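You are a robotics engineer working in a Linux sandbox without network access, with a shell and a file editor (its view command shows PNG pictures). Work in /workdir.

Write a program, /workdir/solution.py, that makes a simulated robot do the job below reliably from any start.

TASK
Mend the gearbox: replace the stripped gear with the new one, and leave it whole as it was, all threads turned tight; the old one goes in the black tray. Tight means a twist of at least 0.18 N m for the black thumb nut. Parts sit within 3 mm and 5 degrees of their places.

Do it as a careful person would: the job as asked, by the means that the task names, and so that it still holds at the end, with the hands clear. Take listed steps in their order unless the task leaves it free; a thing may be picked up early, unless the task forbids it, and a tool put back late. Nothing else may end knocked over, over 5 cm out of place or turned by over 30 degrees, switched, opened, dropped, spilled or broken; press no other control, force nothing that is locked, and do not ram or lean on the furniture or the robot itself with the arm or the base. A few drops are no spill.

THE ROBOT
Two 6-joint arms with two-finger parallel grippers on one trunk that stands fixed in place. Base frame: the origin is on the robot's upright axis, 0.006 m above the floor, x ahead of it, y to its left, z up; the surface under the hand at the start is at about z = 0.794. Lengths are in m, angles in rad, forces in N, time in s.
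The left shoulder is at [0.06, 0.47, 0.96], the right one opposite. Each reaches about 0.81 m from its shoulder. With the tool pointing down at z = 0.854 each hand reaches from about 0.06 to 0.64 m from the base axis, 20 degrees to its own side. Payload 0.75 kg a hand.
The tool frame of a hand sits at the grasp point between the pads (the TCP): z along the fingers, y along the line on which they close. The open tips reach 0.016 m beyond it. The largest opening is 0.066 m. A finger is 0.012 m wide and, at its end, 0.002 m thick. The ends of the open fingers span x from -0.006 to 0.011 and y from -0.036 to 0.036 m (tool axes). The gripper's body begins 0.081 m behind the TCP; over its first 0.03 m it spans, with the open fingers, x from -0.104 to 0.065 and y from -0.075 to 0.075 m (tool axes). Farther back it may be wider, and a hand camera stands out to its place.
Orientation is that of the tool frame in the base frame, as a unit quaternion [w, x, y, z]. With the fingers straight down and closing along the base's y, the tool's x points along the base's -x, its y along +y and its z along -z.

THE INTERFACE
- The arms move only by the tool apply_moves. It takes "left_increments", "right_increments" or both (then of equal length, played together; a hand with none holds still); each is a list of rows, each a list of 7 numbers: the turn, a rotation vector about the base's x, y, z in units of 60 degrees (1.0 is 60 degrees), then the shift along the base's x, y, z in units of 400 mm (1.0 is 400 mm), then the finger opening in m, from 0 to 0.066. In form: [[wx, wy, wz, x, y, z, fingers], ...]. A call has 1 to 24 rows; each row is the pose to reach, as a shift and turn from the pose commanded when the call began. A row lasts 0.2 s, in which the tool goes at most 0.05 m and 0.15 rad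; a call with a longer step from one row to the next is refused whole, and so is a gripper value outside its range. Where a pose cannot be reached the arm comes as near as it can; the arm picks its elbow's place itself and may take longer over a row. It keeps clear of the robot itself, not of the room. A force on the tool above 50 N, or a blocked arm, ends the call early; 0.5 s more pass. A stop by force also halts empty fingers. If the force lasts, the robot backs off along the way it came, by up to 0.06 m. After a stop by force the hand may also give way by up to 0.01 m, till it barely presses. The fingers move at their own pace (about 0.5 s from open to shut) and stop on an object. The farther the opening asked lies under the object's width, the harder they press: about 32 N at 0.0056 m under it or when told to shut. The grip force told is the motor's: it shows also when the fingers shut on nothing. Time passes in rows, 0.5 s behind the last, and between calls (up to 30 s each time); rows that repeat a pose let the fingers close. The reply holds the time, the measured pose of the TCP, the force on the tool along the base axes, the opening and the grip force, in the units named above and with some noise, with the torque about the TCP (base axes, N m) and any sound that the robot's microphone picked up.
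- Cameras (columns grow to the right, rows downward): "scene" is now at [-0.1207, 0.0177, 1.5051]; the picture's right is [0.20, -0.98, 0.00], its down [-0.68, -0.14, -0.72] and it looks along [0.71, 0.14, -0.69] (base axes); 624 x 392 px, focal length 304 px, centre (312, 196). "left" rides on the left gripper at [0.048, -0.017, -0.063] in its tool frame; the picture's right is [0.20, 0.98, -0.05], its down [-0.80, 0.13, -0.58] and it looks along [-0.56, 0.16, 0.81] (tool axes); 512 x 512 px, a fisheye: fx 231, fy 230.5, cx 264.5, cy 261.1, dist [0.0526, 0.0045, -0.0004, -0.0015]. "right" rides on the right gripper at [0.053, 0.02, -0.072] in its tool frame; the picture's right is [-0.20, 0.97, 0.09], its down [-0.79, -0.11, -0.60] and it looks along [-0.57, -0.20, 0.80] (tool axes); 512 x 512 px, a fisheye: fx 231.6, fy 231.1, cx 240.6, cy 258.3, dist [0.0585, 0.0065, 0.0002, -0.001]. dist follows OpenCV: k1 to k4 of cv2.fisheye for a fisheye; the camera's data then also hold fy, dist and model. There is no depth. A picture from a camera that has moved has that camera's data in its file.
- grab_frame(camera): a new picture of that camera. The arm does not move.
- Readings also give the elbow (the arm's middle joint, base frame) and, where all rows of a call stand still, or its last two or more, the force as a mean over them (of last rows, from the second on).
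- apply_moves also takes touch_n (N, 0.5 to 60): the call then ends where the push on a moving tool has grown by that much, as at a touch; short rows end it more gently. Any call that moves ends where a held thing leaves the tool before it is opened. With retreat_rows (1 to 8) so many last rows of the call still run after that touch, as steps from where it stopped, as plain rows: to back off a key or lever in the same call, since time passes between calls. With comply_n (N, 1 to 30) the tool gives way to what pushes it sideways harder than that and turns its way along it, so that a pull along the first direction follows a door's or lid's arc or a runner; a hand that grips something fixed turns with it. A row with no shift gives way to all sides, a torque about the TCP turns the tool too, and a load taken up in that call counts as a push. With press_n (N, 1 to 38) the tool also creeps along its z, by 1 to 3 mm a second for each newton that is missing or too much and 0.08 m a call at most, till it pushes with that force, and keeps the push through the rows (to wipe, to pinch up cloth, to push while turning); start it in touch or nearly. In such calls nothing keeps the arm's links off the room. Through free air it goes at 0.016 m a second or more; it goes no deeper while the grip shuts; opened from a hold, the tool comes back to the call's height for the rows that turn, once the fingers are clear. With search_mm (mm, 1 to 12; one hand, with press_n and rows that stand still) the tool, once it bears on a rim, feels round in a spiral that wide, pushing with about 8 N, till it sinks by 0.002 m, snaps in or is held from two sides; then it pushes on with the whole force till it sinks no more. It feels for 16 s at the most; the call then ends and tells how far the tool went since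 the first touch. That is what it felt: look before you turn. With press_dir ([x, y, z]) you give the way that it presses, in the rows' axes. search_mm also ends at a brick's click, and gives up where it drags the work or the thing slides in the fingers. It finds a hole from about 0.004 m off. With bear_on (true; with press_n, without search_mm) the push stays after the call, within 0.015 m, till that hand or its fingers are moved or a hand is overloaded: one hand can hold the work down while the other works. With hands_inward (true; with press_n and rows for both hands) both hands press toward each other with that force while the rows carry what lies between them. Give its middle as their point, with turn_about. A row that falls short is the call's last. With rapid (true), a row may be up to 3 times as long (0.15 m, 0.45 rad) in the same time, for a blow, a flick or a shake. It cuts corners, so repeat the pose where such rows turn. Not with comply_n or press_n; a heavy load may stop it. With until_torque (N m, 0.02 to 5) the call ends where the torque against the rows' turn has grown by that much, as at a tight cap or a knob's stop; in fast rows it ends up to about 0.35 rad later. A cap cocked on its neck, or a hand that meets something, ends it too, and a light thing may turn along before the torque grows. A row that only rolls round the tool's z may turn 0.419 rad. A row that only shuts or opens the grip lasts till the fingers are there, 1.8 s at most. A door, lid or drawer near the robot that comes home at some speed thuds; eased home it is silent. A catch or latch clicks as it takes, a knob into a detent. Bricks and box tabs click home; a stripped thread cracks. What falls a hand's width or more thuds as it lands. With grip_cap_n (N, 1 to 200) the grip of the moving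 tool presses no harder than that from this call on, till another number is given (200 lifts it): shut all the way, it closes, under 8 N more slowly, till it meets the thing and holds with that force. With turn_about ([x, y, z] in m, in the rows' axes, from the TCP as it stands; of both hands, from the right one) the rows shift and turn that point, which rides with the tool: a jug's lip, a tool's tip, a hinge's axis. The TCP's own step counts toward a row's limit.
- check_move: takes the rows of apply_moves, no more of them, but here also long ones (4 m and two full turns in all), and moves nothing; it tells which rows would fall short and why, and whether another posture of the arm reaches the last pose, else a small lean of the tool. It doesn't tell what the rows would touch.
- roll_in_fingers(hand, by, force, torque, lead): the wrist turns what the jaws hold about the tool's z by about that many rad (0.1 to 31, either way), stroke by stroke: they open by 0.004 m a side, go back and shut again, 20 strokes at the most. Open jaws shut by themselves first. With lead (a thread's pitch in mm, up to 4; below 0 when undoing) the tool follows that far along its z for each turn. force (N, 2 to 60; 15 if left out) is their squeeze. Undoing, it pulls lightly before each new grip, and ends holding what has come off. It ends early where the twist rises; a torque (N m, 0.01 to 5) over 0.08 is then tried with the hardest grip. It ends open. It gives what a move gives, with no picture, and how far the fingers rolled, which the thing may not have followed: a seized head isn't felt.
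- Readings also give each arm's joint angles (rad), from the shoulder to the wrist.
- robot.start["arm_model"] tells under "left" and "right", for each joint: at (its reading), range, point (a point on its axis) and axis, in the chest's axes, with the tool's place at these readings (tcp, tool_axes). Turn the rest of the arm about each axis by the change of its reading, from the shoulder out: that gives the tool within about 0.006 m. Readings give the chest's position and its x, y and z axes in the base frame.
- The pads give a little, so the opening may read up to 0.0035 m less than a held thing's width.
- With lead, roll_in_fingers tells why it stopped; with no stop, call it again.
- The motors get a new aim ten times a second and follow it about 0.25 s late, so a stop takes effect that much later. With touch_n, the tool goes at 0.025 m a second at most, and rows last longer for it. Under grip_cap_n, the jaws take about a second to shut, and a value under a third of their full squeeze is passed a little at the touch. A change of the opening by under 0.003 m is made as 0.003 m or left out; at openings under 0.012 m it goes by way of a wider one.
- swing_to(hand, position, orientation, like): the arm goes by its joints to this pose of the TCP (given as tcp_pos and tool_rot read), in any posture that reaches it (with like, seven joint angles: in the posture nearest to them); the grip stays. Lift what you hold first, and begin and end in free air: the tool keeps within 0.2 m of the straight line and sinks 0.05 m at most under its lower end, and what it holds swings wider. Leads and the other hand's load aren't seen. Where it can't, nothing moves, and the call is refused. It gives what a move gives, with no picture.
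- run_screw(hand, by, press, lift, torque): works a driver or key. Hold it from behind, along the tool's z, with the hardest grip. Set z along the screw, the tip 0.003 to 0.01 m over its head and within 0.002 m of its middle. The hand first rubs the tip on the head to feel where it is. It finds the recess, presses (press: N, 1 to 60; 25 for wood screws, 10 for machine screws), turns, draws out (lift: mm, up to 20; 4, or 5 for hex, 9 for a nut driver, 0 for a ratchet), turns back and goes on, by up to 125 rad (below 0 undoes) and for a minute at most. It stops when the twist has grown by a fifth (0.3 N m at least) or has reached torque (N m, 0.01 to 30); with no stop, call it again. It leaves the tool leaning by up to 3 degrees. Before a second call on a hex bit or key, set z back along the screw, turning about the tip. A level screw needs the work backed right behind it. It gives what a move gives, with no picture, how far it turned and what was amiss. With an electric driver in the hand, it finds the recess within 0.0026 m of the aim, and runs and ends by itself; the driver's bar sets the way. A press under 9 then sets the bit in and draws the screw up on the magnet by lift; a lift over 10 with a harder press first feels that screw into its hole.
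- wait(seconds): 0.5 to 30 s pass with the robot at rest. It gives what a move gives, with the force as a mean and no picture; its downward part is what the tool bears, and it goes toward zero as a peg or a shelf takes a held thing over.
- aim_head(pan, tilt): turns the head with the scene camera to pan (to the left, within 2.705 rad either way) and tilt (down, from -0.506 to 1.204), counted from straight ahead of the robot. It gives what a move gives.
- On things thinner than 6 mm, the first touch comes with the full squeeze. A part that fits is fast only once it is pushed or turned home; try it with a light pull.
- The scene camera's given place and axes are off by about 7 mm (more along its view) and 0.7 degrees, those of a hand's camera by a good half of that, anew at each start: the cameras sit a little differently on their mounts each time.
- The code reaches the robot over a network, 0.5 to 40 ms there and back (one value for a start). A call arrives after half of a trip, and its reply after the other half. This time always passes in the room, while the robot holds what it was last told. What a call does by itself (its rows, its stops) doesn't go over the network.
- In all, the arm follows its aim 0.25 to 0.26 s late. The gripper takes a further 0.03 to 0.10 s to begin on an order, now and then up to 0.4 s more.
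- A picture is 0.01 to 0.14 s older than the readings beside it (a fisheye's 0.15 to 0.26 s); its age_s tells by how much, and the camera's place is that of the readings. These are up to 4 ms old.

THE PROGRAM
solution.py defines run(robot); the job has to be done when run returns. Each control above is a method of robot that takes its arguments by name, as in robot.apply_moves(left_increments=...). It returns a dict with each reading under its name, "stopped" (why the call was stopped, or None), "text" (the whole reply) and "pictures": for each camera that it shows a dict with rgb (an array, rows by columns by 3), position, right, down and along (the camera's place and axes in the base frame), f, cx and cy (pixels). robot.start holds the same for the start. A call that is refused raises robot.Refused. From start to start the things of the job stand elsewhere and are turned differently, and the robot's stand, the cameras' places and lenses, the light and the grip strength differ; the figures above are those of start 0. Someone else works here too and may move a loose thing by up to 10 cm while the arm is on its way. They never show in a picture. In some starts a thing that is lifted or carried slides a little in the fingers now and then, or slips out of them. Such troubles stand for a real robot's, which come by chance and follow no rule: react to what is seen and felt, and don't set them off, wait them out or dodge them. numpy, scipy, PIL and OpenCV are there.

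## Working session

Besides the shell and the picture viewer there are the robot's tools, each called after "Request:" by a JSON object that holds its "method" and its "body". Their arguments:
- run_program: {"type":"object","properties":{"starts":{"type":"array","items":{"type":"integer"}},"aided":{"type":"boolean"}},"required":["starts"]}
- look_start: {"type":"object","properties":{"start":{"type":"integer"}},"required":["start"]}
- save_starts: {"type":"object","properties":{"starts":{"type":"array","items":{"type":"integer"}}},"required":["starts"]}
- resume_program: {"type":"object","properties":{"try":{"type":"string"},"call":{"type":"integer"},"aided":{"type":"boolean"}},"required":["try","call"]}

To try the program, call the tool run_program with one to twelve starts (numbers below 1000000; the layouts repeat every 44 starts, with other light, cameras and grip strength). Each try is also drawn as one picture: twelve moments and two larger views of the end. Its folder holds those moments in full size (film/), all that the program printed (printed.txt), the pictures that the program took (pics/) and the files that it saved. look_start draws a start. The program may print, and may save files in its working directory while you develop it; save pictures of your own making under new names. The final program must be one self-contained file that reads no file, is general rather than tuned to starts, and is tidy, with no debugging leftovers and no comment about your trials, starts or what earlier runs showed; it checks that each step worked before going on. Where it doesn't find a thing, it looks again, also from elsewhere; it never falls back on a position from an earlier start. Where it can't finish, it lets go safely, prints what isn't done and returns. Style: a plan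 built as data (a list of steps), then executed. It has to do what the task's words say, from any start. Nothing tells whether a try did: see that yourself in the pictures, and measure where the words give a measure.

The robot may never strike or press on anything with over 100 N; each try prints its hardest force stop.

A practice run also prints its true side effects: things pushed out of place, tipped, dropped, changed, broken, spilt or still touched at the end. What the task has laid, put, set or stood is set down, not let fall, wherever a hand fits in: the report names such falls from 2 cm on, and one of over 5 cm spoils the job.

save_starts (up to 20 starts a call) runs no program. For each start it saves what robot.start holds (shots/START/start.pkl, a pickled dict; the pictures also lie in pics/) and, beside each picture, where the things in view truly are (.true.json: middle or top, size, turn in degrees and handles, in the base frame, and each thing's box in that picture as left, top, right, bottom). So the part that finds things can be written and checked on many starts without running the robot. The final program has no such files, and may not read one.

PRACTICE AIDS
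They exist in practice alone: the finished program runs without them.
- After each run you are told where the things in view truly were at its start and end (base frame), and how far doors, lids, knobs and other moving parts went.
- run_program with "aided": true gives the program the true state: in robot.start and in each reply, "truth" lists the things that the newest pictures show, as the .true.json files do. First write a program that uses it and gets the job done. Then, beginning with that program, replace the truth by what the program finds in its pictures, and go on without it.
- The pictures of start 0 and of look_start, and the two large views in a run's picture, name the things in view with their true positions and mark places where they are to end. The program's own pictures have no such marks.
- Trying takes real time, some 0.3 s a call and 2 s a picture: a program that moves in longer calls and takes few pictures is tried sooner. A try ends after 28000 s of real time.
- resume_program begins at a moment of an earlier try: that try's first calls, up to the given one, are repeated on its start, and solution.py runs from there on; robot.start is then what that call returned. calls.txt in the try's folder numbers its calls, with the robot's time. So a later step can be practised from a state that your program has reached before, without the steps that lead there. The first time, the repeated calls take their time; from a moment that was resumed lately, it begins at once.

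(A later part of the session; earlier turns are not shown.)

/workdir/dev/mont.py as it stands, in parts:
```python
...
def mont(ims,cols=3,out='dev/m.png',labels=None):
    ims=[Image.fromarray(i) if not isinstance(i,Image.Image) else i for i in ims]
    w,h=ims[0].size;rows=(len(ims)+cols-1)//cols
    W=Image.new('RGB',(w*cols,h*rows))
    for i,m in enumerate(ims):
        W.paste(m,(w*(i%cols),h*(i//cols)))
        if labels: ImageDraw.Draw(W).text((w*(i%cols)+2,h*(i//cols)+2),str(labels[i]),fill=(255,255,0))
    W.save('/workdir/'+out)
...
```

Request:
{"method": "run_program", "body": {"starts": [208,209,210,211,212,213,214,215,216,217,218,219], "aided": false}}

```text
start 208: the program ran to its end; ended at 1189 s after 1055 calls; force stops 0; side effects: none; picture: runs/042_start208/film.png
truly, at the start (base frame, m): gearbox middle [0.379, 0.018, 0.825], turned -117.0 degrees; blue gear middle [0.403, 0.05, 0.818], turned -117.0 degrees; new gear middle [0.4, -0.17, 0.807], turned 133.0 degrees; green gear middle [0.376, -0.002, 0.832], turned -117.0 degrees; orange pusher rod middle [0.344, -0.029, 0.836], turned -117.0 degrees; red gearbox cover middle [0.379, 0.018, 0.845], turned -117.0 degrees; black thumb nut middle [0.392, 0.086, 0.856], turned -126.0 degrees; black thumb nut middle [0.368, -0.047, 0.857], turned 59.0 degrees; stripped gear middle [0.389, 0.024, 0.825], turned -117.0 degrees; black tray top [0.48, 0.255, 0.798], turned -120.0 degrees; white spares tray middle [0.41, -0.182, 0.798], turned -85.0 degrees; black tray middle [0.48, 0.255, 0.805], turned -120.0 degrees; dart magazine middle [0.674, -0.159, 0.808], turned -101.0 degrees; charge current dial middle [0.731, 0.135, 0.829], turned to 50.0 degrees (shut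 0.0, open 250.0); yellow pack main plug middle [0.704, 0.303, 0.801], turned 65.0 degrees; gearbox leaflet middle [0.485, 0.567, 0.926], turned -96.0 degrees
truly, at the end (base frame, m): gearbox middle [0.371, 0.013, 0.825], turned -118.0 degrees; blue gear middle [0.395, 0.045, 0.818], turned -118.0 degrees; new gear middle [0.381, 0.019, 0.825], turned 150.0 degrees; green gear middle [0.367, -0.007, 0.832], turned -115.0 degrees; orange pusher rod middle [0.335, -0.034, 0.836], turned -118.0 degrees; red gearbox cover middle [0.37, 0.012, 0.845], turned -118.0 degrees; black thumb nut middle [0.384, 0.081, 0.855], turned -101.0 degrees; black thumb nut middle [0.359, -0.052, 0.855], turned -47.0 degrees; stripped gear middle [0.478, 0.255, 0.807], turned 16.0 degrees; black tray top [0.48, 0.255, 0.798], turned -120.0 degrees; gearbox leaflet middle [0.485, 0.567, 0.926], turned -96.0 degrees
truly, parts that move: charge current dial turns from 0 (shut) to 250 (open) degrees: 50 at the start, 50 to 50 on the way, 50 at the end; upper feed lip turns from 0 (shut) to 10 (open) degrees: -0 at the start, -0 to -0 on the way, -0 at the end; left flywheel turns from 0 (shut) to 360 (open) degrees: 0 at the start, 0 to 0 on the way, 0 at the end; magazine follower slides from 0 (shut) to 70 (open) mm: -0 at the start, -0 to -0 on the way, -0 at the end; rev button slides from 0 (shut) to 2 (open) mm: -0 at the start, -0 to -0 on the way, -0 at the end; right flywheel turns from 0 (shut) to 360 (open) degrees: 0 at the start, 0 to 0 on the way, 0 at the end; charger start button slides from 0 (shut) to 2 (open) mm: -0 at the start, -0 to -0 on the way, -0 at the end
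The gearbox is mended.

start 209: the program ran to its end; ended at 1282 s after 1126 calls; force stops 0; side effects: none; picture: runs/042_start209/film.png
truly, at the start (base frame, m): gearbox middle [0.472, 0.184, 0.839], turned -52.0 degrees; blue gear middle [0.453, 0.218, 0.832], turned -52.0 degrees; new gear middle [0.447, 0.366, 0.821], turned 101.0 degrees; green gear middle [0.488, 0.174, 0.846], turned -52.0 degrees; orange pusher rod middle [0.499, 0.134, 0.85], turned -52.0 degrees; red gearbox cover middle [0.472, 0.184, 0.859], turned -52.0 degrees; black thumb nut middle [0.417, 0.223, 0.87], turned 155.0 degrees; black thumb nut middle [0.525, 0.148, 0.869], turned -101.0 degrees; stripped gear middle [0.471, 0.196, 0.839], turned -52.0 degrees; black tray top [0.476, 0.012, 0.812], turned -86.0 degrees; black tray middle [0.476, 0.012, 0.82], turned -86.0 degrees; white spares tray middle [0.435, 0.363, 0.813], turned -73.0 degrees
truly, at the end (base frame, m): gearbox middle [0.452, 0.21, 0.839], turned -35.0 degrees; blue gear middle [0.424, 0.237, 0.832], turned -35.0 degrees; new gear middle [0.446, 0.22, 0.839], turned 66.0 degrees; green gear middle [0.47, 0.204, 0.846], turned -36.0 degrees; orange pusher rod middle [0.492, 0.17, 0.85], turned -34.0 degrees; red gearbox cover middle [0.451, 0.21, 0.859], turned -35.0 degrees; black thumb nut middle [0.387, 0.231, 0.868], turned 180.0 degrees; black thumb nut middle [0.513, 0.191, 0.868], turned -105.0 degrees; stripped gear middle [0.473, 0.011, 0.821], turned -41.0 degrees; black tray top [0.476, 0.012, 0.812], turned -86.0 degrees; white spares tray middle [0.435, 0.363, 0.813], turned -74.0 degrees; gearbox leaflet middle [0.413, 0.7, 0.941], turned -85.0 degrees
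truly, parts that move: upper feed lip turns from 0 (shut) to 10 (open) degrees: -0 at the start, -0 to -0 on the way, -0 at the end; magazine follower slides from 0 (shut) to 70 (open) mm: -0 at the start, -0 to -0 on the way, -0 at the end; charge current dial turns from 0 (shut) to 250 (open) degrees: 13.9 at the start, 13.9 to 13.9 on the way, 13.9 at the end; left flywheel turns from 0 (shut) to 360 (open) degrees: 0 at the start, 0 to 0 on the way, 0 at the end; right flywheel turns from 0 (shut) to 360 (open) degrees: 0 at the start, 0 to 0 on the way, 0 at the end; charger start button slides from 0 (shut) to 2 (open) mm: -0 at the start, -0 to -0 on the way, -0 at the end
The gearbox is mended.

start 210: the program ran to its end; ended at 1321 s after 1123 calls; force stops 0; side effects: none; picture: runs/042_start210/film.png
truly, at the start (base frame, m): gearbox middle [0.38, -0.067, 0.833], turned -106.0 degrees; blue gear middle [0.397, -0.03, 0.825], turned -106.0 degrees; new gear middle [0.453, 0.102, 0.814], turned 131.0 degrees; green gear middle [0.381, -0.087, 0.84], turned -106.0 degrees; orange pusher rod middle [0.354, -0.122, 0.844], turned -106.0 degrees; red gearbox cover middle [0.38, -0.067, 0.854], turned -106.0 degrees; black thumb nut middle [0.379, 0.005, 0.864], turned -106.0 degrees; black thumb nut middle [0.382, -0.135, 0.864], turned -106.0 degrees; stripped gear middle [0.389, -0.058, 0.833], turned -106.0 degrees; black tray top [0.421, -0.27, 0.805], turned -59.0 degrees; white spares tray middle [0.449, 0.116, 0.805], turned -70.0 degrees; black tray middle [0.421, -0.27, 0.812], turned -59.0 degrees
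truly, at the end (base frame, m): gearbox middle [0.374, -0.082, 0.833], turned -106.0 degrees; blue gear middle [0.391, -0.045, 0.825], turned -106.0 degrees; new gear middle [0.383, -0.073, 0.833], turned -80.0 degrees; green gear middle [0.374, -0.103, 0.84], turned -74.0 degrees; orange pusher rod middle [0.347, -0.136, 0.844], turned -106.0 degrees; red gearbox cover middle [0.373, -0.082, 0.854], turned -106.0 degrees; black thumb nut middle [0.373, -0.01, 0.864], turned -116.0 degrees; black thumb nut middle [0.375, -0.15, 0.864], turned -74.0 degrees; stripped gear middle [0.415, -0.273, 0.814], turned -149.0 degrees; black tray top [0.421, -0.27, 0.805], turned -59.0 degrees; gearbox leaflet middle [0.462, 0.443, 0.933], turned -99.0 degrees; black tray middle [0.421, -0.27, 0.812], turned -59.0 degrees
truly, parts that move: upper feed lip turns from 0 (shut) to 10 (open) degrees: -0 at the start, -0 to -0 on the way, -0 at the end; charge current dial turns from 0 (shut) to 250 (open) degrees: 128.1 at the start, 128.1 to 128.1 on the way, 128.1 at the end; magazine follower slides from 0 (shut) to 68 (open) mm: -0 at the start, -0 to -0 on the way, -0 at the end; charger start button slides from 0 (shut) to 2 (open) mm: -0 at the start, -0 to -0 on the way, -0 at the end; left flywheel turns from 0 (shut) to 360 (open) degrees: 0 at the start, 0 to 0 on the way, 0 at the end; right flywheel turns from 0 (shut) to 360 (open) degrees: 0 at the start, 0 to 0 on the way, 0 at the end; rev button slides from 0 (shut) to 2 (open) mm: -0 at the start, -0 to -0 on the way, -0 at the end
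The gearbox is mended.

start 211: the program ran to its end; ended at 1538 s after 1305 calls; force stops 0; side effects: none; picture: runs/042_start211/film.png
truly, at the start (base frame, m): gearbox middle [0.343, 0.007, 0.824], turned -117.0 degrees; blue gear middle [0.366, 0.04, 0.817], turned -117.0 degrees; new gear middle [0.341, 0.168, 0.806], turned -140.0 degrees; green gear middle [0.34, -0.012, 0.832], turned -117.0 degrees; orange pusher rod middle [0.308, -0.04, 0.835], turned -117.0 degrees; red gearbox cover middle [0.343, 0.007, 0.845], turned -117.0 degrees; black thumb nut middle [0.355, 0.076, 0.855], turned 117.0 degrees; black thumb nut middle [0.332, -0.058, 0.855], turned -117.0 degrees; stripped gear middle [0.353, 0.014, 0.824], turned -117.0 degrees; black tray top [0.34, -0.169, 0.797], turned -87.0 degrees; black tray middle [0.34, -0.169, 0.804], turned -87.0 degrees; white spares tray middle [0.343, 0.19, 0.797], turned -98.0 degrees; dart magazine middle [0.659, -0.131, 0.807], turned -92.0 degrees; upper feed lip middle [0.727, -0.134, 0.816], turned to -0.0 degrees (shut 0.0, open 10.0); gearbox leaflet middle [0.354, 0.508, 0.925], turned -84.0 degrees
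truly, at the end (base frame, m): gearbox middle [0.332, 0.01, 0.824], turned -118.0 degrees; blue gear middle [0.357, 0.042, 0.817], turned -117.0 degrees; new gear middle [0.343, 0.017, 0.824], turned -50.0 degrees; green gear middle [0.329, -0.009, 0.832], turned -168.0 degrees; orange pusher rod middle [0.296, -0.037, 0.835], turned -119.0 degrees; red gearbox cover middle [0.332, 0.01, 0.845], turned -118.0 degrees; black thumb nut middle [0.347, 0.078, 0.855], turned 117.0 degrees; black thumb nut middle [0.32, -0.055, 0.855], turned -31.0 degrees; stripped gear middle [0.338, -0.173, 0.806], turned -149.0 degrees; black tray top [0.34, -0.169, 0.797], turned -87.0 degrees; gearbox leaflet middle [0.354, 0.508, 0.925], turned -84.0 degrees
truly, parts that move: upper feed lip turns from 0 (shut) to 10 (open) degrees: -0 at the start, -0 to -0 on the way, -0 at the end; charge current dial turns from 0 (shut) to 250 (open) degrees: 203.1 at the start, 203.1 to 203.1 on the way, 203.1 at the end; charger start button slides from 0 (shut) to 2 (open) mm: -0 at the start, -0 to -0 on the way, -0 at the end; magazine follower slides from 0 (shut) to 69 (open) mm: -0 at the start, -0 to -0 on the way, -0 at the end; left flywheel turns from 0 (shut) to 360 (open) degrees: 0 at the start, 0 to 0 on the way, 0 at the end; rev button slides from 0 (shut) to 2 (open) mm: -0 at the start, -0 to -0 on the way, -0 at the end; right flywheel turns from 0 (shut) to 360 (open) degrees: 0 at the start, 0 to 0 on the way, 0 at the end
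put back the rod: the rod is not where it was
The gearbox is mended.

start 212: the program ran to its end; ended at 1444 s after 1270 calls; force stops 0; side effects: none; picture: runs/042_start212/film.png
truly, at the start (base frame, m): gearbox middle [0.371, 0.052, 0.838], turned -74.0 degrees; blue gear middle [0.367, 0.091, 0.831], turned -74.0 degrees; new gear middle [0.412, 0.299, 0.821], turned 9.0 degrees; green gear middle [0.382, 0.036, 0.845], turned -74.0 degrees; orange pusher rod middle [0.377, -0.004, 0.849], turned -74.0 degrees; red gearbox cover middle [0.371, 0.052, 0.858], turned -74.0 degrees; black thumb nut middle [0.335, 0.109, 0.869], turned 139.0 degrees; black thumb nut middle [0.406, -0.001, 0.868], turned 51.0 degrees; stripped gear middle [0.374, 0.064, 0.838], turned -74.0 degrees; black tray top [0.347, -0.185, 0.812], turned -82.0 degrees; black tray middle [0.347, -0.185, 0.819], turned -82.0 degrees; white spares tray middle [0.416, 0.281, 0.813], turned -83.0 degrees; dart magazine middle [0.635, -0.103, 0.822], turned -98.0 degrees; charge current dial middle [0.672, 0.194, 0.843], turned to 102.9 degrees (shut 0.0, open 250.0); yellow pack main plug middle [0.633, 0.36, 0.815], turned 69.0 degrees; balance charger middle [0.69, 0.192, 0.825], turned -95.0 degrees
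truly, at the end (base frame, m): gearbox middle [0.363, 0.061, 0.838], turned -73.0 degrees; blue gear middle [0.357, 0.1, 0.831], turned -73.0 degrees; new gear middle [0.366, 0.073, 0.838], turned 27.0 degrees; green gear middle [0.373, 0.045, 0.845], turned -133.0 degrees; orange pusher rod middle [0.369, 0.005, 0.849], turned -73.0 degrees; red gearbox cover middle [0.363, 0.061, 0.858], turned -73.0 degrees; black thumb nut middle [0.326, 0.117, 0.867], turned -2.0 degrees; black thumb nut middle [0.399, 0.009, 0.867], turned -152.0 degrees; stripped gear middle [0.343, -0.191, 0.821], turned -111.0 degrees; black tray top [0.347, -0.185, 0.812], turned -82.0 degrees; gearbox leaflet middle [0.39, 0.6, 0.941], turned -90.0 degrees; white spares tray middle [0.416, 0.281, 0.813], turned -83.0 degrees
truly, parts that move: charge current dial turns from 0 (shut) to 250 (open) degrees: 102.9 at the start, 102.9 to 102.9 on the way, 102.9 at the end; upper feed lip turns from 0 (shut) to 10 (open) degrees: -0 at the start, -0 to -0 on the way, -0 at the end; left flywheel turns from 0 (shut) to 360 (open) degrees: 0 at the start, 0 to 0 on the way, 0 at the end; magazine follower slides from 0 (shut) to 68 (open) mm: -0 at the start, -0 to -0 on the way, -0 at the end; charger start button slides from 0 (shut) to 2 (open) mm: -0 at the start, -0 to -0 on the way, -0 at the end; right flywheel turns from 0 (shut) to 360 (open) degrees: 0 at the start, 0 to 0 on the way, 0 at the end; rev button slides from 0 (shut) to 2 (open) mm: -0 at the start, -0 to -0 on the way, -0 at the end
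put back the cover: stopped in row 2 (left hand): the held thing left the tool; the commanded pose is now the measured one
put back the cover: stopped in row 6 (left hand): the held thing left the tool; the commanded pose is now the measured one
The gearbox is mended.

start 213: the program ran to its end; ended at 1374 s after 1208 calls; force stops 0; side effects: none; picture: runs/042_start213/film.png
truly, at the start (base frame, m): gearbox middle [0.374, 0.032, 0.823], turned -111.0 degrees; blue gear middle [0.392, 0.064, 0.816], turned -111.0 degrees; new gear middle [0.381, 0.276, 0.807], turned 78.0 degrees; green gear middle [0.373, 0.014, 0.83], turned -111.0 degrees; orange pusher rod middle [0.346, -0.014, 0.833], turned -111.0 degrees; red gearbox cover middle [0.374, 0.032, 0.842], turned -111.0 degrees; black thumb nut middle [0.379, 0.095, 0.851], turned 47.0 degrees; black thumb nut middle [0.37, -0.028, 0.851], turned -162.0 degrees; stripped gear middle [0.383, 0.039, 0.823], turned -111.0 degrees; black tray top [0.448, -0.151, 0.798], turned -65.0 degrees; white spares tray middle [0.394, 0.251, 0.799], turned -91.0 degrees; black tray middle [0.448, -0.151, 0.806], turned -65.0 degrees; gearbox leaflet middle [0.403, 0.572, 0.927], turned -89.0 degrees; yellow pack main plug middle [0.671, 0.335, 0.802], turned 70.0 degrees; charge current dial middle [0.715, 0.17, 0.83], turned to 87.5 degrees (shut 0.0, open 250.0)
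truly, at the end (base frame, m): gearbox middle [0.364, 0.028, 0.823], turned -113.0 degrees; blue gear middle [0.383, 0.059, 0.816], turned -113.0 degrees; new gear middle [0.373, 0.035, 0.823], turned -155.0 degrees; green gear middle [0.362, 0.01, 0.83], turned -124.0 degrees; orange pusher rod middle [0.335, -0.018, 0.833], turned -113.0 degrees; red gearbox cover middle [0.364, 0.028, 0.842], turned -113.0 degrees; black thumb nut middle [0.371, 0.091, 0.851], turned -88.0 degrees; black thumb nut middle [0.358, -0.031, 0.851], turned 17.0 degrees; stripped gear middle [0.447, -0.155, 0.807], turned -139.0 degrees; black tray top [0.448, -0.151, 0.798], turned -65.0 degrees; gearbox leaflet middle [0.403, 0.572, 0.927], turned -89.0 degrees
truly, parts that move: charge current dial turns from 0 (shut) to 250 (open) degrees: 87.5 at the start, 87.5 to 87.5 on the way, 87.5 at the end; charger start button slides from 0 (shut) to 2 (open) mm: -0 at the start, -0 to -0 on the way, -0 at the end; magazine follower slides from 0 (shut) to 62 (open) mm: -0 at the start, -0 to -0 on the way, -0 at the end; upper feed lip turns from 0 (shut) to 10 (open) degrees: -0 at the start, -0 to -0 on the way, -0 at the end; left flywheel turns from 0 (shut) to 360 (open) degrees: 0 at the start, 0 to 0 on the way, 0 at the end; rev button slides from 0 (shut) to 2 (open) mm: -0 at the start, -0 to -0 on the way, -0 at the end; right flywheel turns from 0 (shut) to 360 (open) degrees: 0 at the start, 0 to 0 on the way, 0 at the end; cell button slides from 0 (shut) to 2 (open) mm: -0 at the start, -0 to -0 on the way, -0 at the end
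The gearbox is mended.

start 214: the program ran to its end; ended at 1780 s after 1576 calls; force stops 0; side effects: none; picture: runs/042_start214/film.png
truly, at the start (base frame, m): gearbox middle [0.371, 0.095, 0.834], turned -105.0 degrees; blue gear middle [0.388, 0.133, 0.826], turned -105.0 degrees; new gear middle [0.416, -0.154, 0.815], turned 42.0 degrees; green gear middle [0.372, 0.074, 0.841], turned -105.0 degrees; orange pusher rod middle [0.345, 0.04, 0.845], turned -105.0 degrees; red gearbox cover middle [0.371, 0.095, 0.855], turned -105.0 degrees; black thumb nut middle [0.37, 0.167, 0.866], turned -140.0 degrees; black thumb nut middle [0.374, 0.027, 0.865], turned -105.0 degrees; stripped gear middle [0.38, 0.104, 0.834], turned -105.0 degrees; black tray top [0.396, 0.271, 0.805], turned -104.0 degrees; black tray middle [0.396, 0.271, 0.813], turned -104.0 degrees; white spares tray middle [0.415, -0.145, 0.806], turned -90.0 degrees; gearbox leaflet middle [0.339, 0.558, 0.934], turned -91.0 degrees; charge current dial middle [0.655, 0.244, 0.836], turned to 128.9 degrees (shut 0.0, open 250.0); yellow pack main plug middle [0.601, 0.406, 0.808], turned 74.0 degrees; balance charger middle [0.674, 0.244, 0.818], turned -90.0 degrees
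truly, at the end (base frame, m): gearbox middle [0.357, 0.098, 0.834], turned -104.0 degrees; blue gear middle [0.373, 0.136, 0.826], turned -103.0 degrees; new gear middle [0.366, 0.106, 0.834], turned -93.0 degrees; green gear middle [0.359, 0.077, 0.841], turned -93.0 degrees; orange pusher rod middle [0.332, 0.041, 0.845], turned -103.0 degrees; red gearbox cover middle [0.357, 0.097, 0.855], turned -104.0 degrees; black thumb nut middle [0.354, 0.17, 0.865], turned -94.0 degrees; black thumb nut middle [0.361, 0.029, 0.865], turned -84.0 degrees; stripped gear middle [0.395, 0.261, 0.815], turned -61.0 degrees; black tray top [0.395, 0.27, 0.805], turned -104.0 degrees; gearbox leaflet middle [0.339, 0.558, 0.934], turned -91.0 degrees; black tray middle [0.395, 0.27, 0.813], turned -104.0 degrees
truly, parts that move: charge current dial turns from 0 (shut) to 250 (open) degrees: 128.9 at the start, 128.9 to 128.9 on the way, 128.9 at the end; magazine follower slides from 0 (shut) to 65 (open) mm: -0 at the start, -0 to -0 on the way, -0 at the end; charger start button slides from 0 (shut) to 2 (open) mm: -0 at the start, -0 to -0 on the way, -0 at the end; left flywheel turns from 0 (shut) to 360 (open) degrees: 0 at the start, 0 to 0 on the way, 0 at the end; upper feed lip turns from 0 (shut) to 10 (open) degrees: -0 at the start, -0 to -0 on the way, -0 at the end; rev button slides from 0 (shut) to 2 (open) mm: -0 at the start, -0 to -0 on the way, -0 at the end; right flywheel turns from 0 (shut) to 360 (open) degrees: 0 at the start, 0 to 0 on the way, 0 at the end
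align the rod: the rod does not slide to its place
put back the cover: the fingers do not hold the cover
screw on the second nut: the fingers do not hold the second nut
The gearbox is mended.

start 215: the program ran to its end; ended at 268 s after 154 calls; force stops 0; side effects: none; picture: runs/042_start215/film.png
truly, at the start (base frame, m): gearbox middle [0.348, 0.006, 0.823], turned -89.0 degrees; blue gear middle [0.354, 0.046, 0.816], turned -89.0 degrees; new gear middle [0.354, 0.221, 0.805], turned -140.0 degrees; green gear middle [0.355, -0.013, 0.831], turned -89.0 degrees; orange pusher rod middle [0.339, -0.053, 0.834], turned -89.0 degrees; red gearbox cover middle [0.348, 0.006, 0.844], turned -89.0 degrees; black thumb nut middle [0.327, 0.073, 0.856], turned -169.0 degrees; black thumb nut middle [0.369, -0.057, 0.854], turned -89.0 degrees; stripped gear middle [0.355, 0.017, 0.823], turned -89.0 degrees; black tray top [0.384, -0.186, 0.796], turned -89.0 degrees; black tray middle [0.384, -0.186, 0.803], turned -89.0 degrees; white spares tray middle [0.345, 0.204, 0.797], turned -125.0 degrees; gearbox leaflet middle [0.365, 0.517, 0.924], turned -89.0 degrees; dart magazine middle [0.66, -0.147, 0.806], turned -94.0 degrees
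truly, at the end (base frame, m): gearbox middle [0.348, 0.006, 0.823], turned -89.0 degrees; blue gear middle [0.354, 0.046, 0.816], turned -89.0 degrees; new gear middle [0.354, 0.221, 0.805], turned -140.0 degrees; green gear middle [0.355, -0.013, 0.831], turned -89.0 degrees; orange pusher rod middle [0.339, -0.053, 0.834], turned -89.0 degrees; red gearbox cover middle [0.348, 0.006, 0.844], turned -89.0 degrees; black thumb nut middle [0.327, 0.073, 0.856], turned -169.0 degrees; black thumb nut middle [0.369, -0.057, 0.854], turned -89.0 degrees; stripped gear middle [0.355, 0.017, 0.823], turned -89.0 degrees; black tray top [0.384, -0.186, 0.796], turned -89.0 degrees; gearbox leaflet middle [0.365, 0.517, 0.924], turned -89.0 degrees
truly, parts that move: charge current dial turns from 0 (shut) to 250 (open) degrees: 156.1 at the start, 156.1 to 156.1 on the way, 156.1 at the end; upper feed lip turns from 0 (shut) to 10 (open) degrees: -0 at the start, -0 to -0 on the way, -0 at the end; magazine follower slides from 0 (shut) to 68 (open) mm: -0 at the start, -0 to -0 on the way, -0 at the end; left flywheel turns from 0 (shut) to 360 (open) degrees: 0 at the start, 0 to 0 on the way, 0 at the end; charger start button slides from 0 (shut) to 2 (open) mm: -0 at the start, -0 to -0 on the way, -0 at the end; right flywheel turns from 0 (shut) to 360 (open) degrees: 0 at the start, 0 to 0 on the way, 0 at the end; rev button slides from 0 (shut) to 2 (open) mm: -0 at the start, -0 to -0 on the way, -0 at the end; discharger start button slides from 0 (shut) to 2 (open) mm: -0 at the start, -0 to -0 on the way, -0 at the end
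Stopped, because the white tray is nowhere to be seen. Not done: look over the bench; unscrew the first nut; unscrew the second nut; take off the cover; take out the rod; take out the green gear; discard the stripped gear; put in the new gear; put back the green gear; put back the rod; align the rod; put back the cover; screw on the first nut; screw on the second nut; leave the gearbox where it stood; align the rod; take the hands away.

start 216: the program ran to its end; ended at 1360 s after 1143 calls; force stops 0; side effects: none; picture: runs/042_start216/film.png
truly, at the start (base frame, m): gearbox middle [0.45, 0.018, 0.83], turned -120.0 degrees; blue gear middle [0.475, 0.049, 0.823], turned -120.0 degrees; new gear middle [0.533, 0.239, 0.812], turned 27.0 degrees; green gear middle [0.445, -0.002, 0.837], turned -120.0 degrees; orange pusher rod middle [0.412, -0.027, 0.841], turned -120.0 degrees; red gearbox cover middle [0.45, 0.018, 0.85], turned -120.0 degrees; black thumb nut middle [0.466, 0.085, 0.86], turned -120.0 degrees; black thumb nut middle [0.435, -0.047, 0.861], turned -66.0 degrees; stripped gear middle [0.46, 0.023, 0.83], turned -120.0 degrees; black tray top [0.471, -0.16, 0.802], turned -93.0 degrees; white spares tray middle [0.55, 0.239, 0.803], turned -96.0 degrees; black tray middle [0.471, -0.16, 0.81], turned -93.0 degrees; gearbox leaflet middle [0.521, 0.589, 0.931], turned -94.0 degrees; charge current dial middle [0.777, 0.165, 0.833], turned to 110.2 degrees (shut 0.0, open 250.0)
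truly, at the end (base frame, m): gearbox middle [0.425, 0.017, 0.83], turned -119.0 degrees; blue gear middle [0.45, 0.048, 0.823], turned -120.0 degrees; new gear middle [0.436, 0.023, 0.83], turned -34.0 degrees; green gear middle [0.422, -0.003, 0.837], turned -118.0 degrees; orange pusher rod middle [0.388, -0.031, 0.841], turned -120.0 degrees; red gearbox cover middle [0.425, 0.016, 0.85], turned -119.0 degrees; black thumb nut middle [0.44, 0.085, 0.86], turned -54.0 degrees; black thumb nut middle [0.413, -0.048, 0.86], turned 104.0 degrees; stripped gear middle [0.467, -0.161, 0.812], turned -140.0 degrees; black tray top [0.471, -0.16, 0.802], turned -93.0 degrees; gearbox leaflet middle [0.521, 0.589, 0.931], turned -94.0 degrees
truly, parts that move: charge current dial turns from 0 (shut) to 250 (open) degrees: 110.2 at the start, 110.2 to 110.2 on the way, 110.2 at the end; upper feed lip turns from 0 (shut) to 10 (open) degrees: -0 at the start, -0 to -0 on the way, -0 at the end; magazine follower slides from 0 (shut) to 65 (open) mm: -0 at the start, -0 to -0 on the way, -0 at the end; left flywheel turns from 0 (shut) to 360 (open) degrees: 0 at the start, 0 to 0 on the way, 0 at the end; charger start button slides from 0 (shut) to 2 (open) mm: -0 at the start, -0 to -0 on the way, -0 at the end; rev button slides from 0 (shut) to 2 (open) mm: -0 at the start, -0 to -0 on the way, -0 at the end; right flywheel turns from 0 (shut) to 360 (open) degrees: 0 at the start, 0 to 0 on the way, 0 at the end
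The gearbox is mended.

start 217: the program ran to its end; ended at 1441 s after 1241 calls; force stops 0; side effects: none; picture: runs/042_start217/film.png
truly, at the start (base frame, m): gearbox middle [0.415, -0.051, 0.824], turned -91.0 degrees; blue gear middle [0.421, -0.016, 0.817], turned -91.0 degrees; new gear middle [0.369, 0.164, 0.808], turned -116.0 degrees; green gear middle [0.42, -0.069, 0.831], turned -91.0 degrees; orange pusher rod middle [0.405, -0.104, 0.834], turned -91.0 degrees; red gearbox cover middle [0.415, -0.051, 0.842], turned -91.0 degrees; black thumb nut middle [0.398, 0.009, 0.852], turned 74.0 degrees; black thumb nut middle [0.432, -0.108, 0.853], turned -25.0 degrees; stripped gear middle [0.421, -0.042, 0.824], turned -91.0 degrees; black tray top [0.363, -0.214, 0.799], turned -128.0 degrees; black tray middle [0.363, -0.214, 0.807], turned -128.0 degrees; white spares tray middle [0.364, 0.183, 0.801], turned -54.0 degrees; dart magazine middle [0.641, -0.179, 0.81], turned -93.0 degrees
truly, at the end (base frame, m): gearbox middle [0.414, -0.039, 0.824], turned -90.0 degrees; blue gear middle [0.419, -0.003, 0.817], turned -90.0 degrees; new gear middle [0.419, -0.03, 0.824], turned 32.0 degrees; green gear middle [0.42, -0.056, 0.831], turned -45.0 degrees; orange pusher rod middle [0.406, -0.091, 0.834], turned -90.0 degrees; red gearbox cover middle [0.413, -0.039, 0.842], turned -89.0 degrees; black thumb nut middle [0.396, 0.021, 0.851], turned 100.0 degrees; black thumb nut middle [0.432, -0.096, 0.851], turned 59.0 degrees; stripped gear middle [0.363, -0.215, 0.808], turned -149.0 degrees; black tray top [0.363, -0.214, 0.8], turned -128.0 degrees; gearbox leaflet middle [0.328, 0.483, 0.928], turned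 -90.0 degrees
truly, parts that move: upper feed lip turns from 0 (shut) to 10 (open) degrees: -0 at the start, -0 to -0 on the way, -0 at the end; charge current dial turns from 0 (shut) to 250 (open) degrees: 33 at the start, 33 to 33 on the way, 33 at the end; charger start button slides from 0 (shut) to 2 (open) mm: -0 at the start, -0 to -0 on the way, -0 at the end; magazine follower slides from 0 (shut) to 66 (open) mm: -0 at the start, -0 to -0 on the way, -0 at the end; left flywheel turns from 0 (shut) to 360 (open) degrees: 0 at the start, 0 to 0 on the way, 0 at the end; rev button slides from 0 (shut) to 2 (open) mm: -0 at the start, -0 to -0 on the way, -0 at the end; right flywheel turns from 0 (shut) to 360 (open) degrees: 0 at the start, 0 to 0 on the way, 0 at the end
unscrew the first nut: the gearbox is not where it was
The gearbox is mended.

start 218: the program ran to its end; ended at 1775 s after 1419 calls; force stops 0; side effects: none; picture: runs/042_start218/film.png
truly, at the start (base frame, m): gearbox middle [0.409, 0.119, 0.825], turned -57.0 degrees; blue gear middle [0.394, 0.152, 0.818], turned -57.0 degrees; new gear middle [0.443, 0.293, 0.809], turned 49.0 degrees; green gear middle [0.423, 0.108, 0.832], turned -57.0 degrees; orange pusher rod middle [0.43, 0.07, 0.835], turned -57.0 degrees; red gearbox cover middle [0.409, 0.119, 0.843], turned -57.0 degrees; black thumb nut middle [0.361, 0.16, 0.853], turned -153.0 degrees; black thumb nut middle [0.455, 0.081, 0.853], turned 47.0 degrees; stripped gear middle [0.409, 0.13, 0.825], turned -57.0 degrees; black tray top [0.55, -0.015, 0.803], turned -97.0 degrees; white spares tray middle [0.467, 0.306, 0.801], turned -82.0 degrees; black tray middle [0.55, -0.015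, 0.81], turned -97.0 degrees; gearbox leaflet middle [0.457, 0.599, 0.929], turned -91.0 degrees
truly, at the end (base frame, m): gearbox middle [0.419, 0.12, 0.825], turned -66.0 degrees; blue gear middle [0.409, 0.156, 0.818], turned -65.0 degrees; new gear middle [0.42, 0.132, 0.825], turned -20.0 degrees; green gear middle [0.431, 0.108, 0.832], turned -54.0 degrees; orange pusher rod middle [0.432, 0.069, 0.835], turned -67.0 degrees; red gearbox cover middle [0.419, 0.121, 0.843], turned -66.0 degrees; black thumb nut middle [0.377, 0.168, 0.852], turned -88.0 degrees; black thumb nut middle [0.459, 0.076, 0.852], turned -32.0 degrees; stripped gear middle [0.538, -0.025, 0.811], turned 9.0 degrees; black tray top [0.55, -0.015, 0.803], turned -97.0 degrees; gearbox leaflet middle [0.457, 0.599, 0.929], turned -91.0 degrees
truly, parts that move: charge current dial turns from 0 (shut) to 250 (open) degrees: 72.2 at the start, 72.2 to 72.2 on the way, 72.2 at the end; upper feed lip turns from 0 (shut) to 10 (open) degrees: -0 at the start, -0 to -0 on the way, -0 at the end; magazine follower slides from 0 (shut) to 71 (open) mm: -0 at the start, -0 to -0 on the way, -0 at the end; left flywheel turns from 0 (shut) to 360 (open) degrees: 0 at the start, 0 to 0 on the way, 0 at the end; right flywheel turns from 0 (shut) to 360 (open) degrees: 0 at the start, 0 to 0 on the way, 0 at the end; charger start button slides from 0 (shut) to 2 (open) mm: -0 at the start, -0 to -0 on the way, -0 at the end; rev button slides from 0 (shut) to 2 (open) mm: -0 at the start, -0 to -0 on the way, -0 at the end
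unscrew the second nut: stopped in row 5 (left hand): the held thing left the tool; the commanded pose is now the measured one
unscrew the second nut: the fingers do not hold the second nut
screw on the first nut: stopped in row 15 (left hand): the held thing left the tool; the commanded pose is now the measured one
The gearbox is mended.

start 219: the program ran to its end; ended at 1376 s after 1202 calls; force stops 0; side effects: none; picture: runs/042_start219/film.png
truly, at the start (base frame, m): gearbox middle [0.445, 0.12, 0.833], turned -36.0 degrees; blue gear middle [0.416, 0.148, 0.826], turned -36.0 degrees; new gear middle [0.404, 0.322, 0.815], turned -140.0 degrees; green gear middle [0.464, 0.114, 0.841], turned -36.0 degrees; orange pusher rod middle [0.486, 0.077, 0.845], turned -36.0 degrees; red gearbox cover middle [0.445, 0.12, 0.854], turned -36.0 degrees; black thumb nut middle [0.378, 0.143, 0.864], turned -36.0 degrees; black thumb nut middle [0.508, 0.099, 0.864], turned -36.0 degrees; stripped gear middle [0.44, 0.131, 0.834], turned -36.0 degrees; black tray top [0.438, -0.114, 0.806], turned -118.0 degrees; black tray middle [0.438, -0.114, 0.814], turned -118.0 degrees; white spares tray middle [0.417, 0.337, 0.807], turned -76.0 degrees; gearbox leaflet middle [0.468, 0.692, 0.935], turned -89.0 degrees; yellow pack main plug middle [0.715, 0.449, 0.809], turned 71.0 degrees; charge current dial middle [0.76, 0.285, 0.837], turned to 70.1 degrees (shut 0.0, open 250.0); dart magazine middle [0.737, -0.014, 0.816], turned -95.0 degrees
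truly, at the end (base frame, m): gearbox middle [0.445, 0.123, 0.833], turned -36.0 degrees; blue gear middle [0.417, 0.152, 0.826], turned -36.0 degrees; new gear middle [0.44, 0.135, 0.834], turned 78.0 degrees; green gear middle [0.464, 0.117, 0.841], turned -38.0 degrees; orange pusher rod middle [0.485, 0.082, 0.845], turned -35.0 degrees; red gearbox cover middle [0.445, 0.124, 0.854], turned -36.0 degrees; black thumb nut middle [0.379, 0.147, 0.864], turned 1.0 degrees; black thumb nut middle [0.508, 0.102, 0.864], turned -59.0 degrees; stripped gear middle [0.433, -0.116, 0.815], turned -100.0 degrees; black tray top [0.437, -0.114, 0.806], turned -118.0 degrees; white spares tray middle [0.417, 0.336, 0.807], turned -76.0 degrees
truly, parts that move: charge current dial turns from 0 (shut) to 250 (open) degrees: 70.1 at the start, 70.1 to 70.1 on the way, 70.1 at the end; upper feed lip turns from 0 (shut) to 10 (open) degrees: -0 at the start, -0 to -0 on the way, -0 at the end; magazine follower slides from 0 (shut) to 69 (open) mm: -0 at the start, -0 to -0 on the way, -0 at the end; left flywheel turns from 0 (shut) to 360 (open) degrees: 0 at the start, 0 to 0 on the way, 0 at the end; right flywheel turns from 0 (shut) to 360 (open) degrees: 0 at the start, 0 to 0 on the way, 0 at the end; rev button slides from 0 (shut) to 2 (open) mm: -0 at the start, -0 to -0 on the way, -0 at the end; charger start button slides from 0 (shut) to 2 (open) mm: -0 at the start, -0 to -0 on the way, -0 at the end
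The gearbox is mended.
```

```bash
cd /workdir; ls runs/042_start215 runs/042_start215/pics | head -90; sed -n 1,12p runs/042_start215/calls.txt | cut -c1-200; cat dev/show.py; cat dbg.sh; cat dev/exp7.py
```

```text
runs/042_start215:
calls.txt
film
film.png
pics
printed.txt
solution.py

runs/042_start215/pics:
000_left.json
000_left.png
000_right.json
000_right.png
000_scene.json
000_scene.png
005_scene.json
005_scene.png
010_left.json
010_left.png
014_left.json
014_left.png
019_left.json
019_left.png
023_left.json
023_left.png
026_left.json
026_left.png
033_right.json
033_right.png
037_right.json
037_right.png
042_right.json
042_right.png
046_right.json
046_right.png
050_right.json
050_right.png
056_right.json
056_right.png
063_left.json
063_left.png
067_left.json
067_left.png
073_left.json
073_left.png
078_scene.json
078_scene.png
083_left.json
083_left.png
086_left.json
086_left.png
090_left.json
090_left.png
093_scene.json
093_scene.png
099_left.json
099_left.png
107_right.json
107_right.png
111_right.json
111_right.png
116_scene.json
116_scene.png
120_left.json
120_left.png
128_right.json
128_right.png
132_right.json
132_right.png
139_left.json
139_left.png
143_left.json
143_left.png
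146_left.json
146_left.png
149_left.json
149_left.png
152_left.json
152_left.png
159_right.json
159_right.png
163_right.json
163_right.png
168_right.json
168_right.png
172_right.json
172_right.png
176_right.json
176_right.png
181_right.json
1 2.5 s apply_moves
2 5.0 s apply_moves
3 6.1 s aim_head
4 6.1 s grab_frame
5 12.9 s apply_moves
6 14.2 s apply_moves
7 15.2 s wait
8 15.2 s grab_frame
9 19.9 s apply_moves
10 20.9 s wait
11 20.9 s grab_frame
12 26.6 s apply_moves
"""show.py run n1 n2 [run2 n3 ...] [z=crop size] [raw]: pictures with the fitted points"""
from lib import *
crop=([int(a[2:]) for a in sys.argv if a.startswith('z=')]+[512])[0];ims=[];ns=[]
for arg in sys.argv[1:]:
    if '_start' in arg: run=arg;F=list(stream(f'/workdir/runs/{run}/fits.pkl'))
    if not arg.isdigit():continue
    N=[m for m,k,a,r in stream(f'/workdir/runs/{run}/calls.pkl') if k=='grab_frame'];n=min(N,key=lambda m:abs(m-int(arg)));ns.append(run[9:]+':'+str(n))
    last={tuple(a):p for m,a,p,*_ in sorted((f for f in F if f[0]==n),key=lambda f:f[2][:,2].sum())};pts=[];c=np.array([256,256])
    for a,p in last.items():
        if 'raw' not in sys.argv:pts+=[(p[p[:,2]>0,:2],(0,255,0) if a[0]=='box' else (0,255,255)),(p[p[:,2]==0,:2],(255,0,255))]
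        if a[0]=='part' and len(p):c=p[:,:2].mean(0)
    rgb=picture(run,n)['rgb']
    if rgb.shape[0]!=512:rgb=np.pad(rgb,((0,120),(0,0),(0,0)))[:,56:568]
    c=np.clip(c.astype(int),crop//2,512-crop//2);ims.append(zoom(rgb,(*(c-crop//2),*(c+crop//2)),400/crop,1 if 'lin' in sys.argv else .75,0,pts))
mont(ims,min(4,len(ims)),labels=ns)
#!/bin/bash
cd /workdir; ./build.sh src/z_plan.py dev/note.py dev/exp7.py "$@"; python3 -m pyflakes solution.py 2>/dev/null | grep -v redefinition


def run(robot):
    robot=Spy(robot)
    job,i=restore(robot) if robot.start['t']>0 else (Job(robot),0)
    _JOB[0]=job
    for i in range(i,len(PLAN)):
        try:perform(job,PLAN[i])
        except Failure as e:
            print('FAILED',i,e)
            with suppress(Failure,Mishap,robot.Refused):job.let_go();job.withdraw()
            return
        save(job,i+1)
    print('DONE')
```

View /workdir/runs/042_start215/film.png

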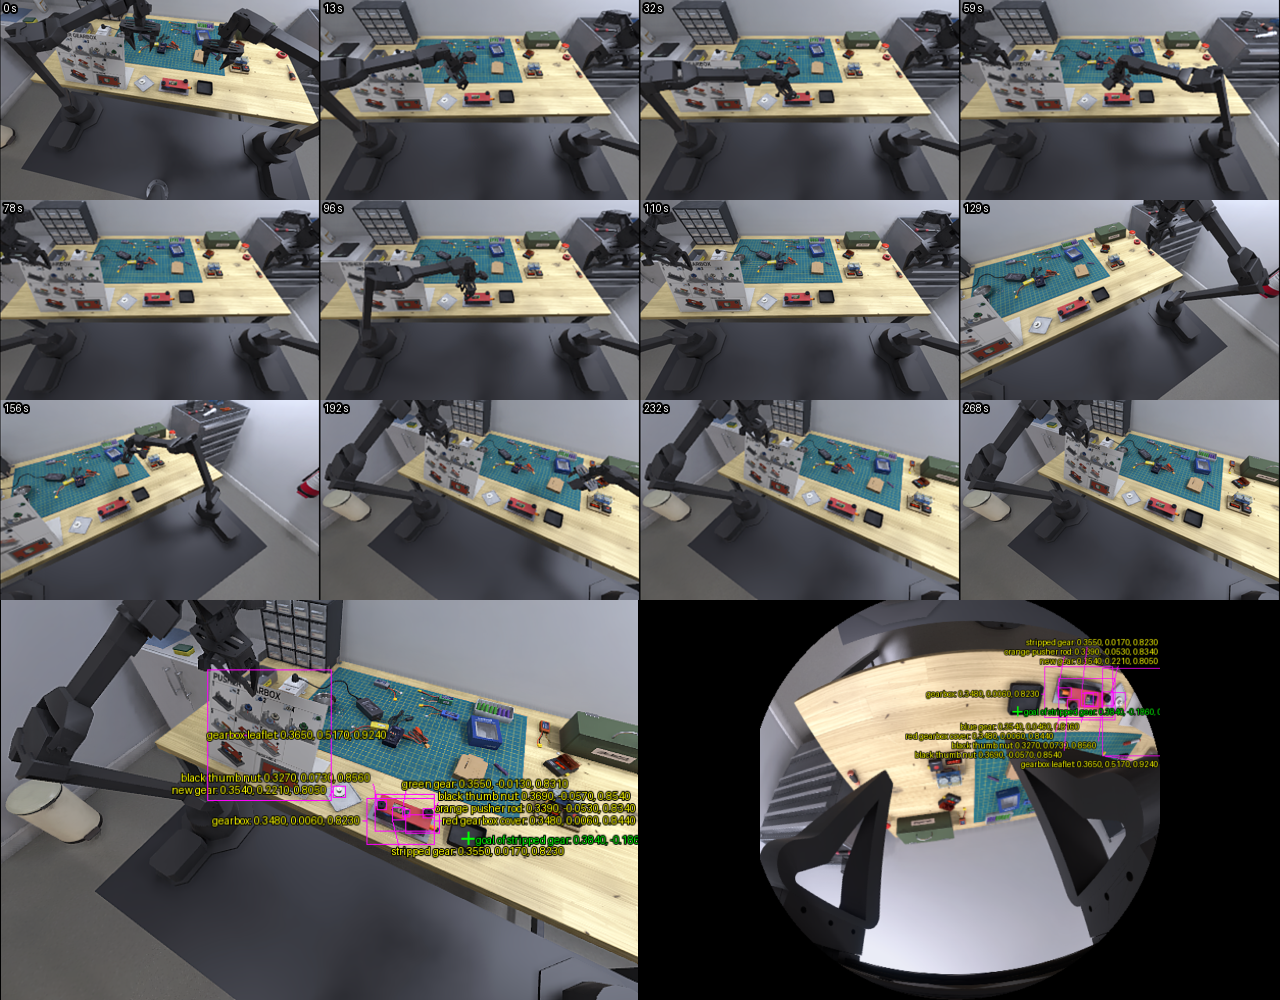

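```bash
cd /workdir && ls -ld --time-style=full-iso runs/042_start*/film.png | awk '{print $6,$7,$9}'; cat dev/lib.py; cat dev/e_tray.py; cd dev; python3 -c "
from lib import *
from PIL import Image
ims=[np.array(Image.open(f'/workdir/runs/042_start215/pics/{n}.png').convert('RGB').resize((400,400))) for n in ('056_right','063_left','067_left','073_left','083_left','086_left','099_left','120_left')]
mont(ims,4)
"
```

```text
1970-01-01 00:00:00.000000000 runs/042_start208/film.png
1970-01-01 00:00:00.000000000 runs/042_start209/film.png
1970-01-01 00:00:00.000000000 runs/042_start210/film.png
1970-01-01 00:00:00.000000000 runs/042_start211/film.png
1970-01-01 00:00:00.000000000 runs/042_start212/film.png
1970-01-01 00:00:00.000000000 runs/042_start213/film.png
1970-01-01 00:00:00.000000000 runs/042_start214/film.png
1970-01-01 00:00:00.000000000 runs/042_start215/film.png
1970-01-01 00:00:00.000000000 runs/042_start216/film.png
1970-01-01 00:00:00.000000000 runs/042_start217/film.png
1970-01-01 00:00:00.000000000 runs/042_start218/film.png
1970-01-01 00:00:00.000000000 runs/042_start219/film.png
import sys,glob,pickle,json
sys.path.insert(0,'/workdir/dev')
for _f in sorted(glob.glob('/workdir/src/[a-y]_*.py')): exec(compile(open(_f).read(),_f,'exec'))
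from mont import mont,zoom
np.set_printoptions(precision=2,suppress=True,linewidth=200)
def toolpose(r,h):
    q=r[h+'_tool_rot'];return frame(Rotation.from_quat([*q[1:],q[0]]).as_matrix(),r[h+'_tcp_pos'])
def start(s): return pickle.load(open(f'/workdir/shots/{s}/start.pkl','rb'))
def truth(s):
    T={}
    for c in ['scene','left','right']:
        for t in json.load(open(f'/workdir/shots/{s}/pics/000_{c}.true.json'))['things']:
            if 'centre' in t: T[t['name']]=t
    return T
def draw(fit,k=0,box=None,z=2,gamma=0.7,grid=0):
    view,things,_=fit.scene(fit.x)[k];pts=[];allp=[]
    for (s,pose),(P,E,N,W,_) in zip(things,fit.matches[k]):
        p=view.project(apply(pose,P));m=abs(((p-E)*N).sum(1));ok=(m<1.2)&(W>.2)
        pts+=[(p[ok],(0,255,0)),(p[~ok],(255,0,255))];allp.append(p)
    if box is None: box=(0,0,512,512)
    if isinstance(box,int):
        a=np.vstack(allp);c=np.clip(((a.min(0)+a.max(0))/2 if len(a) else np.array([256,256])).astype(int),box//2,np.array(view.rgb.shape[1::-1])-box//2);box=(c[0]-box//2,c[1]-box//2,c[0]+box//2,c[1]+box//2)
    return zoom(view.rgb,box,z,gamma,grid,pts)
FITS=[]
QUIET=[1]
def note(*a,fit=None,truth=None):
    if not QUIET[0]: print(*a)
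    if fit: FITS.append(fit)
class Fake:
    def __init__(s,st):s.start=st
def load(run):
    L,P,(st,ex)=pickle.load(open(f'/workdir/runs/{run}/log.pkl','rb'));return L,{n:r for n,c,l,r in P},st,ex
def stream(f):
    with open(f,'rb') as h:
        while True:
            try: yield pickle.load(h)
            except EOFError: return
_NS={}
def picture(run,n):
    from PIL import Image
    if run not in _NS:_NS[run]=[m for m,k,a,r in stream(f'/workdir/runs/{run}/calls.pkl') if k=='grab_frame']
    ns=_NS[run]
    f=sorted(glob.glob(f'/workdir/runs/{run}/pics/*.png'),key=lambda f:int(f.split('/')[-1].split('_')[0]))[ns.index(n)-len(ns)];d=json.load(open(f[:-3]+'json'));d['rgb']=np.array(Image.open(f).convert('RGB'));return d
from off import *
from multiprocessing import Pool
def one(run):
    out=[]
    logs=[l for l in open(f'/workdir/runs/{run}/log.txt') if ' part black tray' in l or ' part white tray' in l]
    N={int(l[1:l.index(']')]):l.split()[2] for l in logs}
    for n,job,arm,shot,T,st in situations(run,list(N)[:9]):
        w=job.world;p=w.bin if N[n]=='black' else w.spares;L=[];lib.note=lambda *a,**k:L.append(a)
        ok=job.spot(arm,shot,p);t=truth(int(run.split('start')[1])%44)['black tray' if p is w.bin else 'white spares tray']
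        P=[a for a in L if a[0]=='part'];b=max(P,key=lambda a:a[3],default=(0,0,0,0,np.zeros(6)))
        out.append(f"{n}{N[n][0]} {int(ok)} e{norm(p.local[:2,3]-t['centre'][:2])*1e3:.0f} m{L[0][1].max():.0f} n{b[2]} s{b[3]} z{b[4][2]:.0f}")
    return run[9:]+': '+' | '.join(out)
runs=[d.split('/')[-1] for d in sorted(glob.glob('/workdir/runs/02[23]_*'))]
print('\n'.join(Pool(2).map(one,runs)))
```

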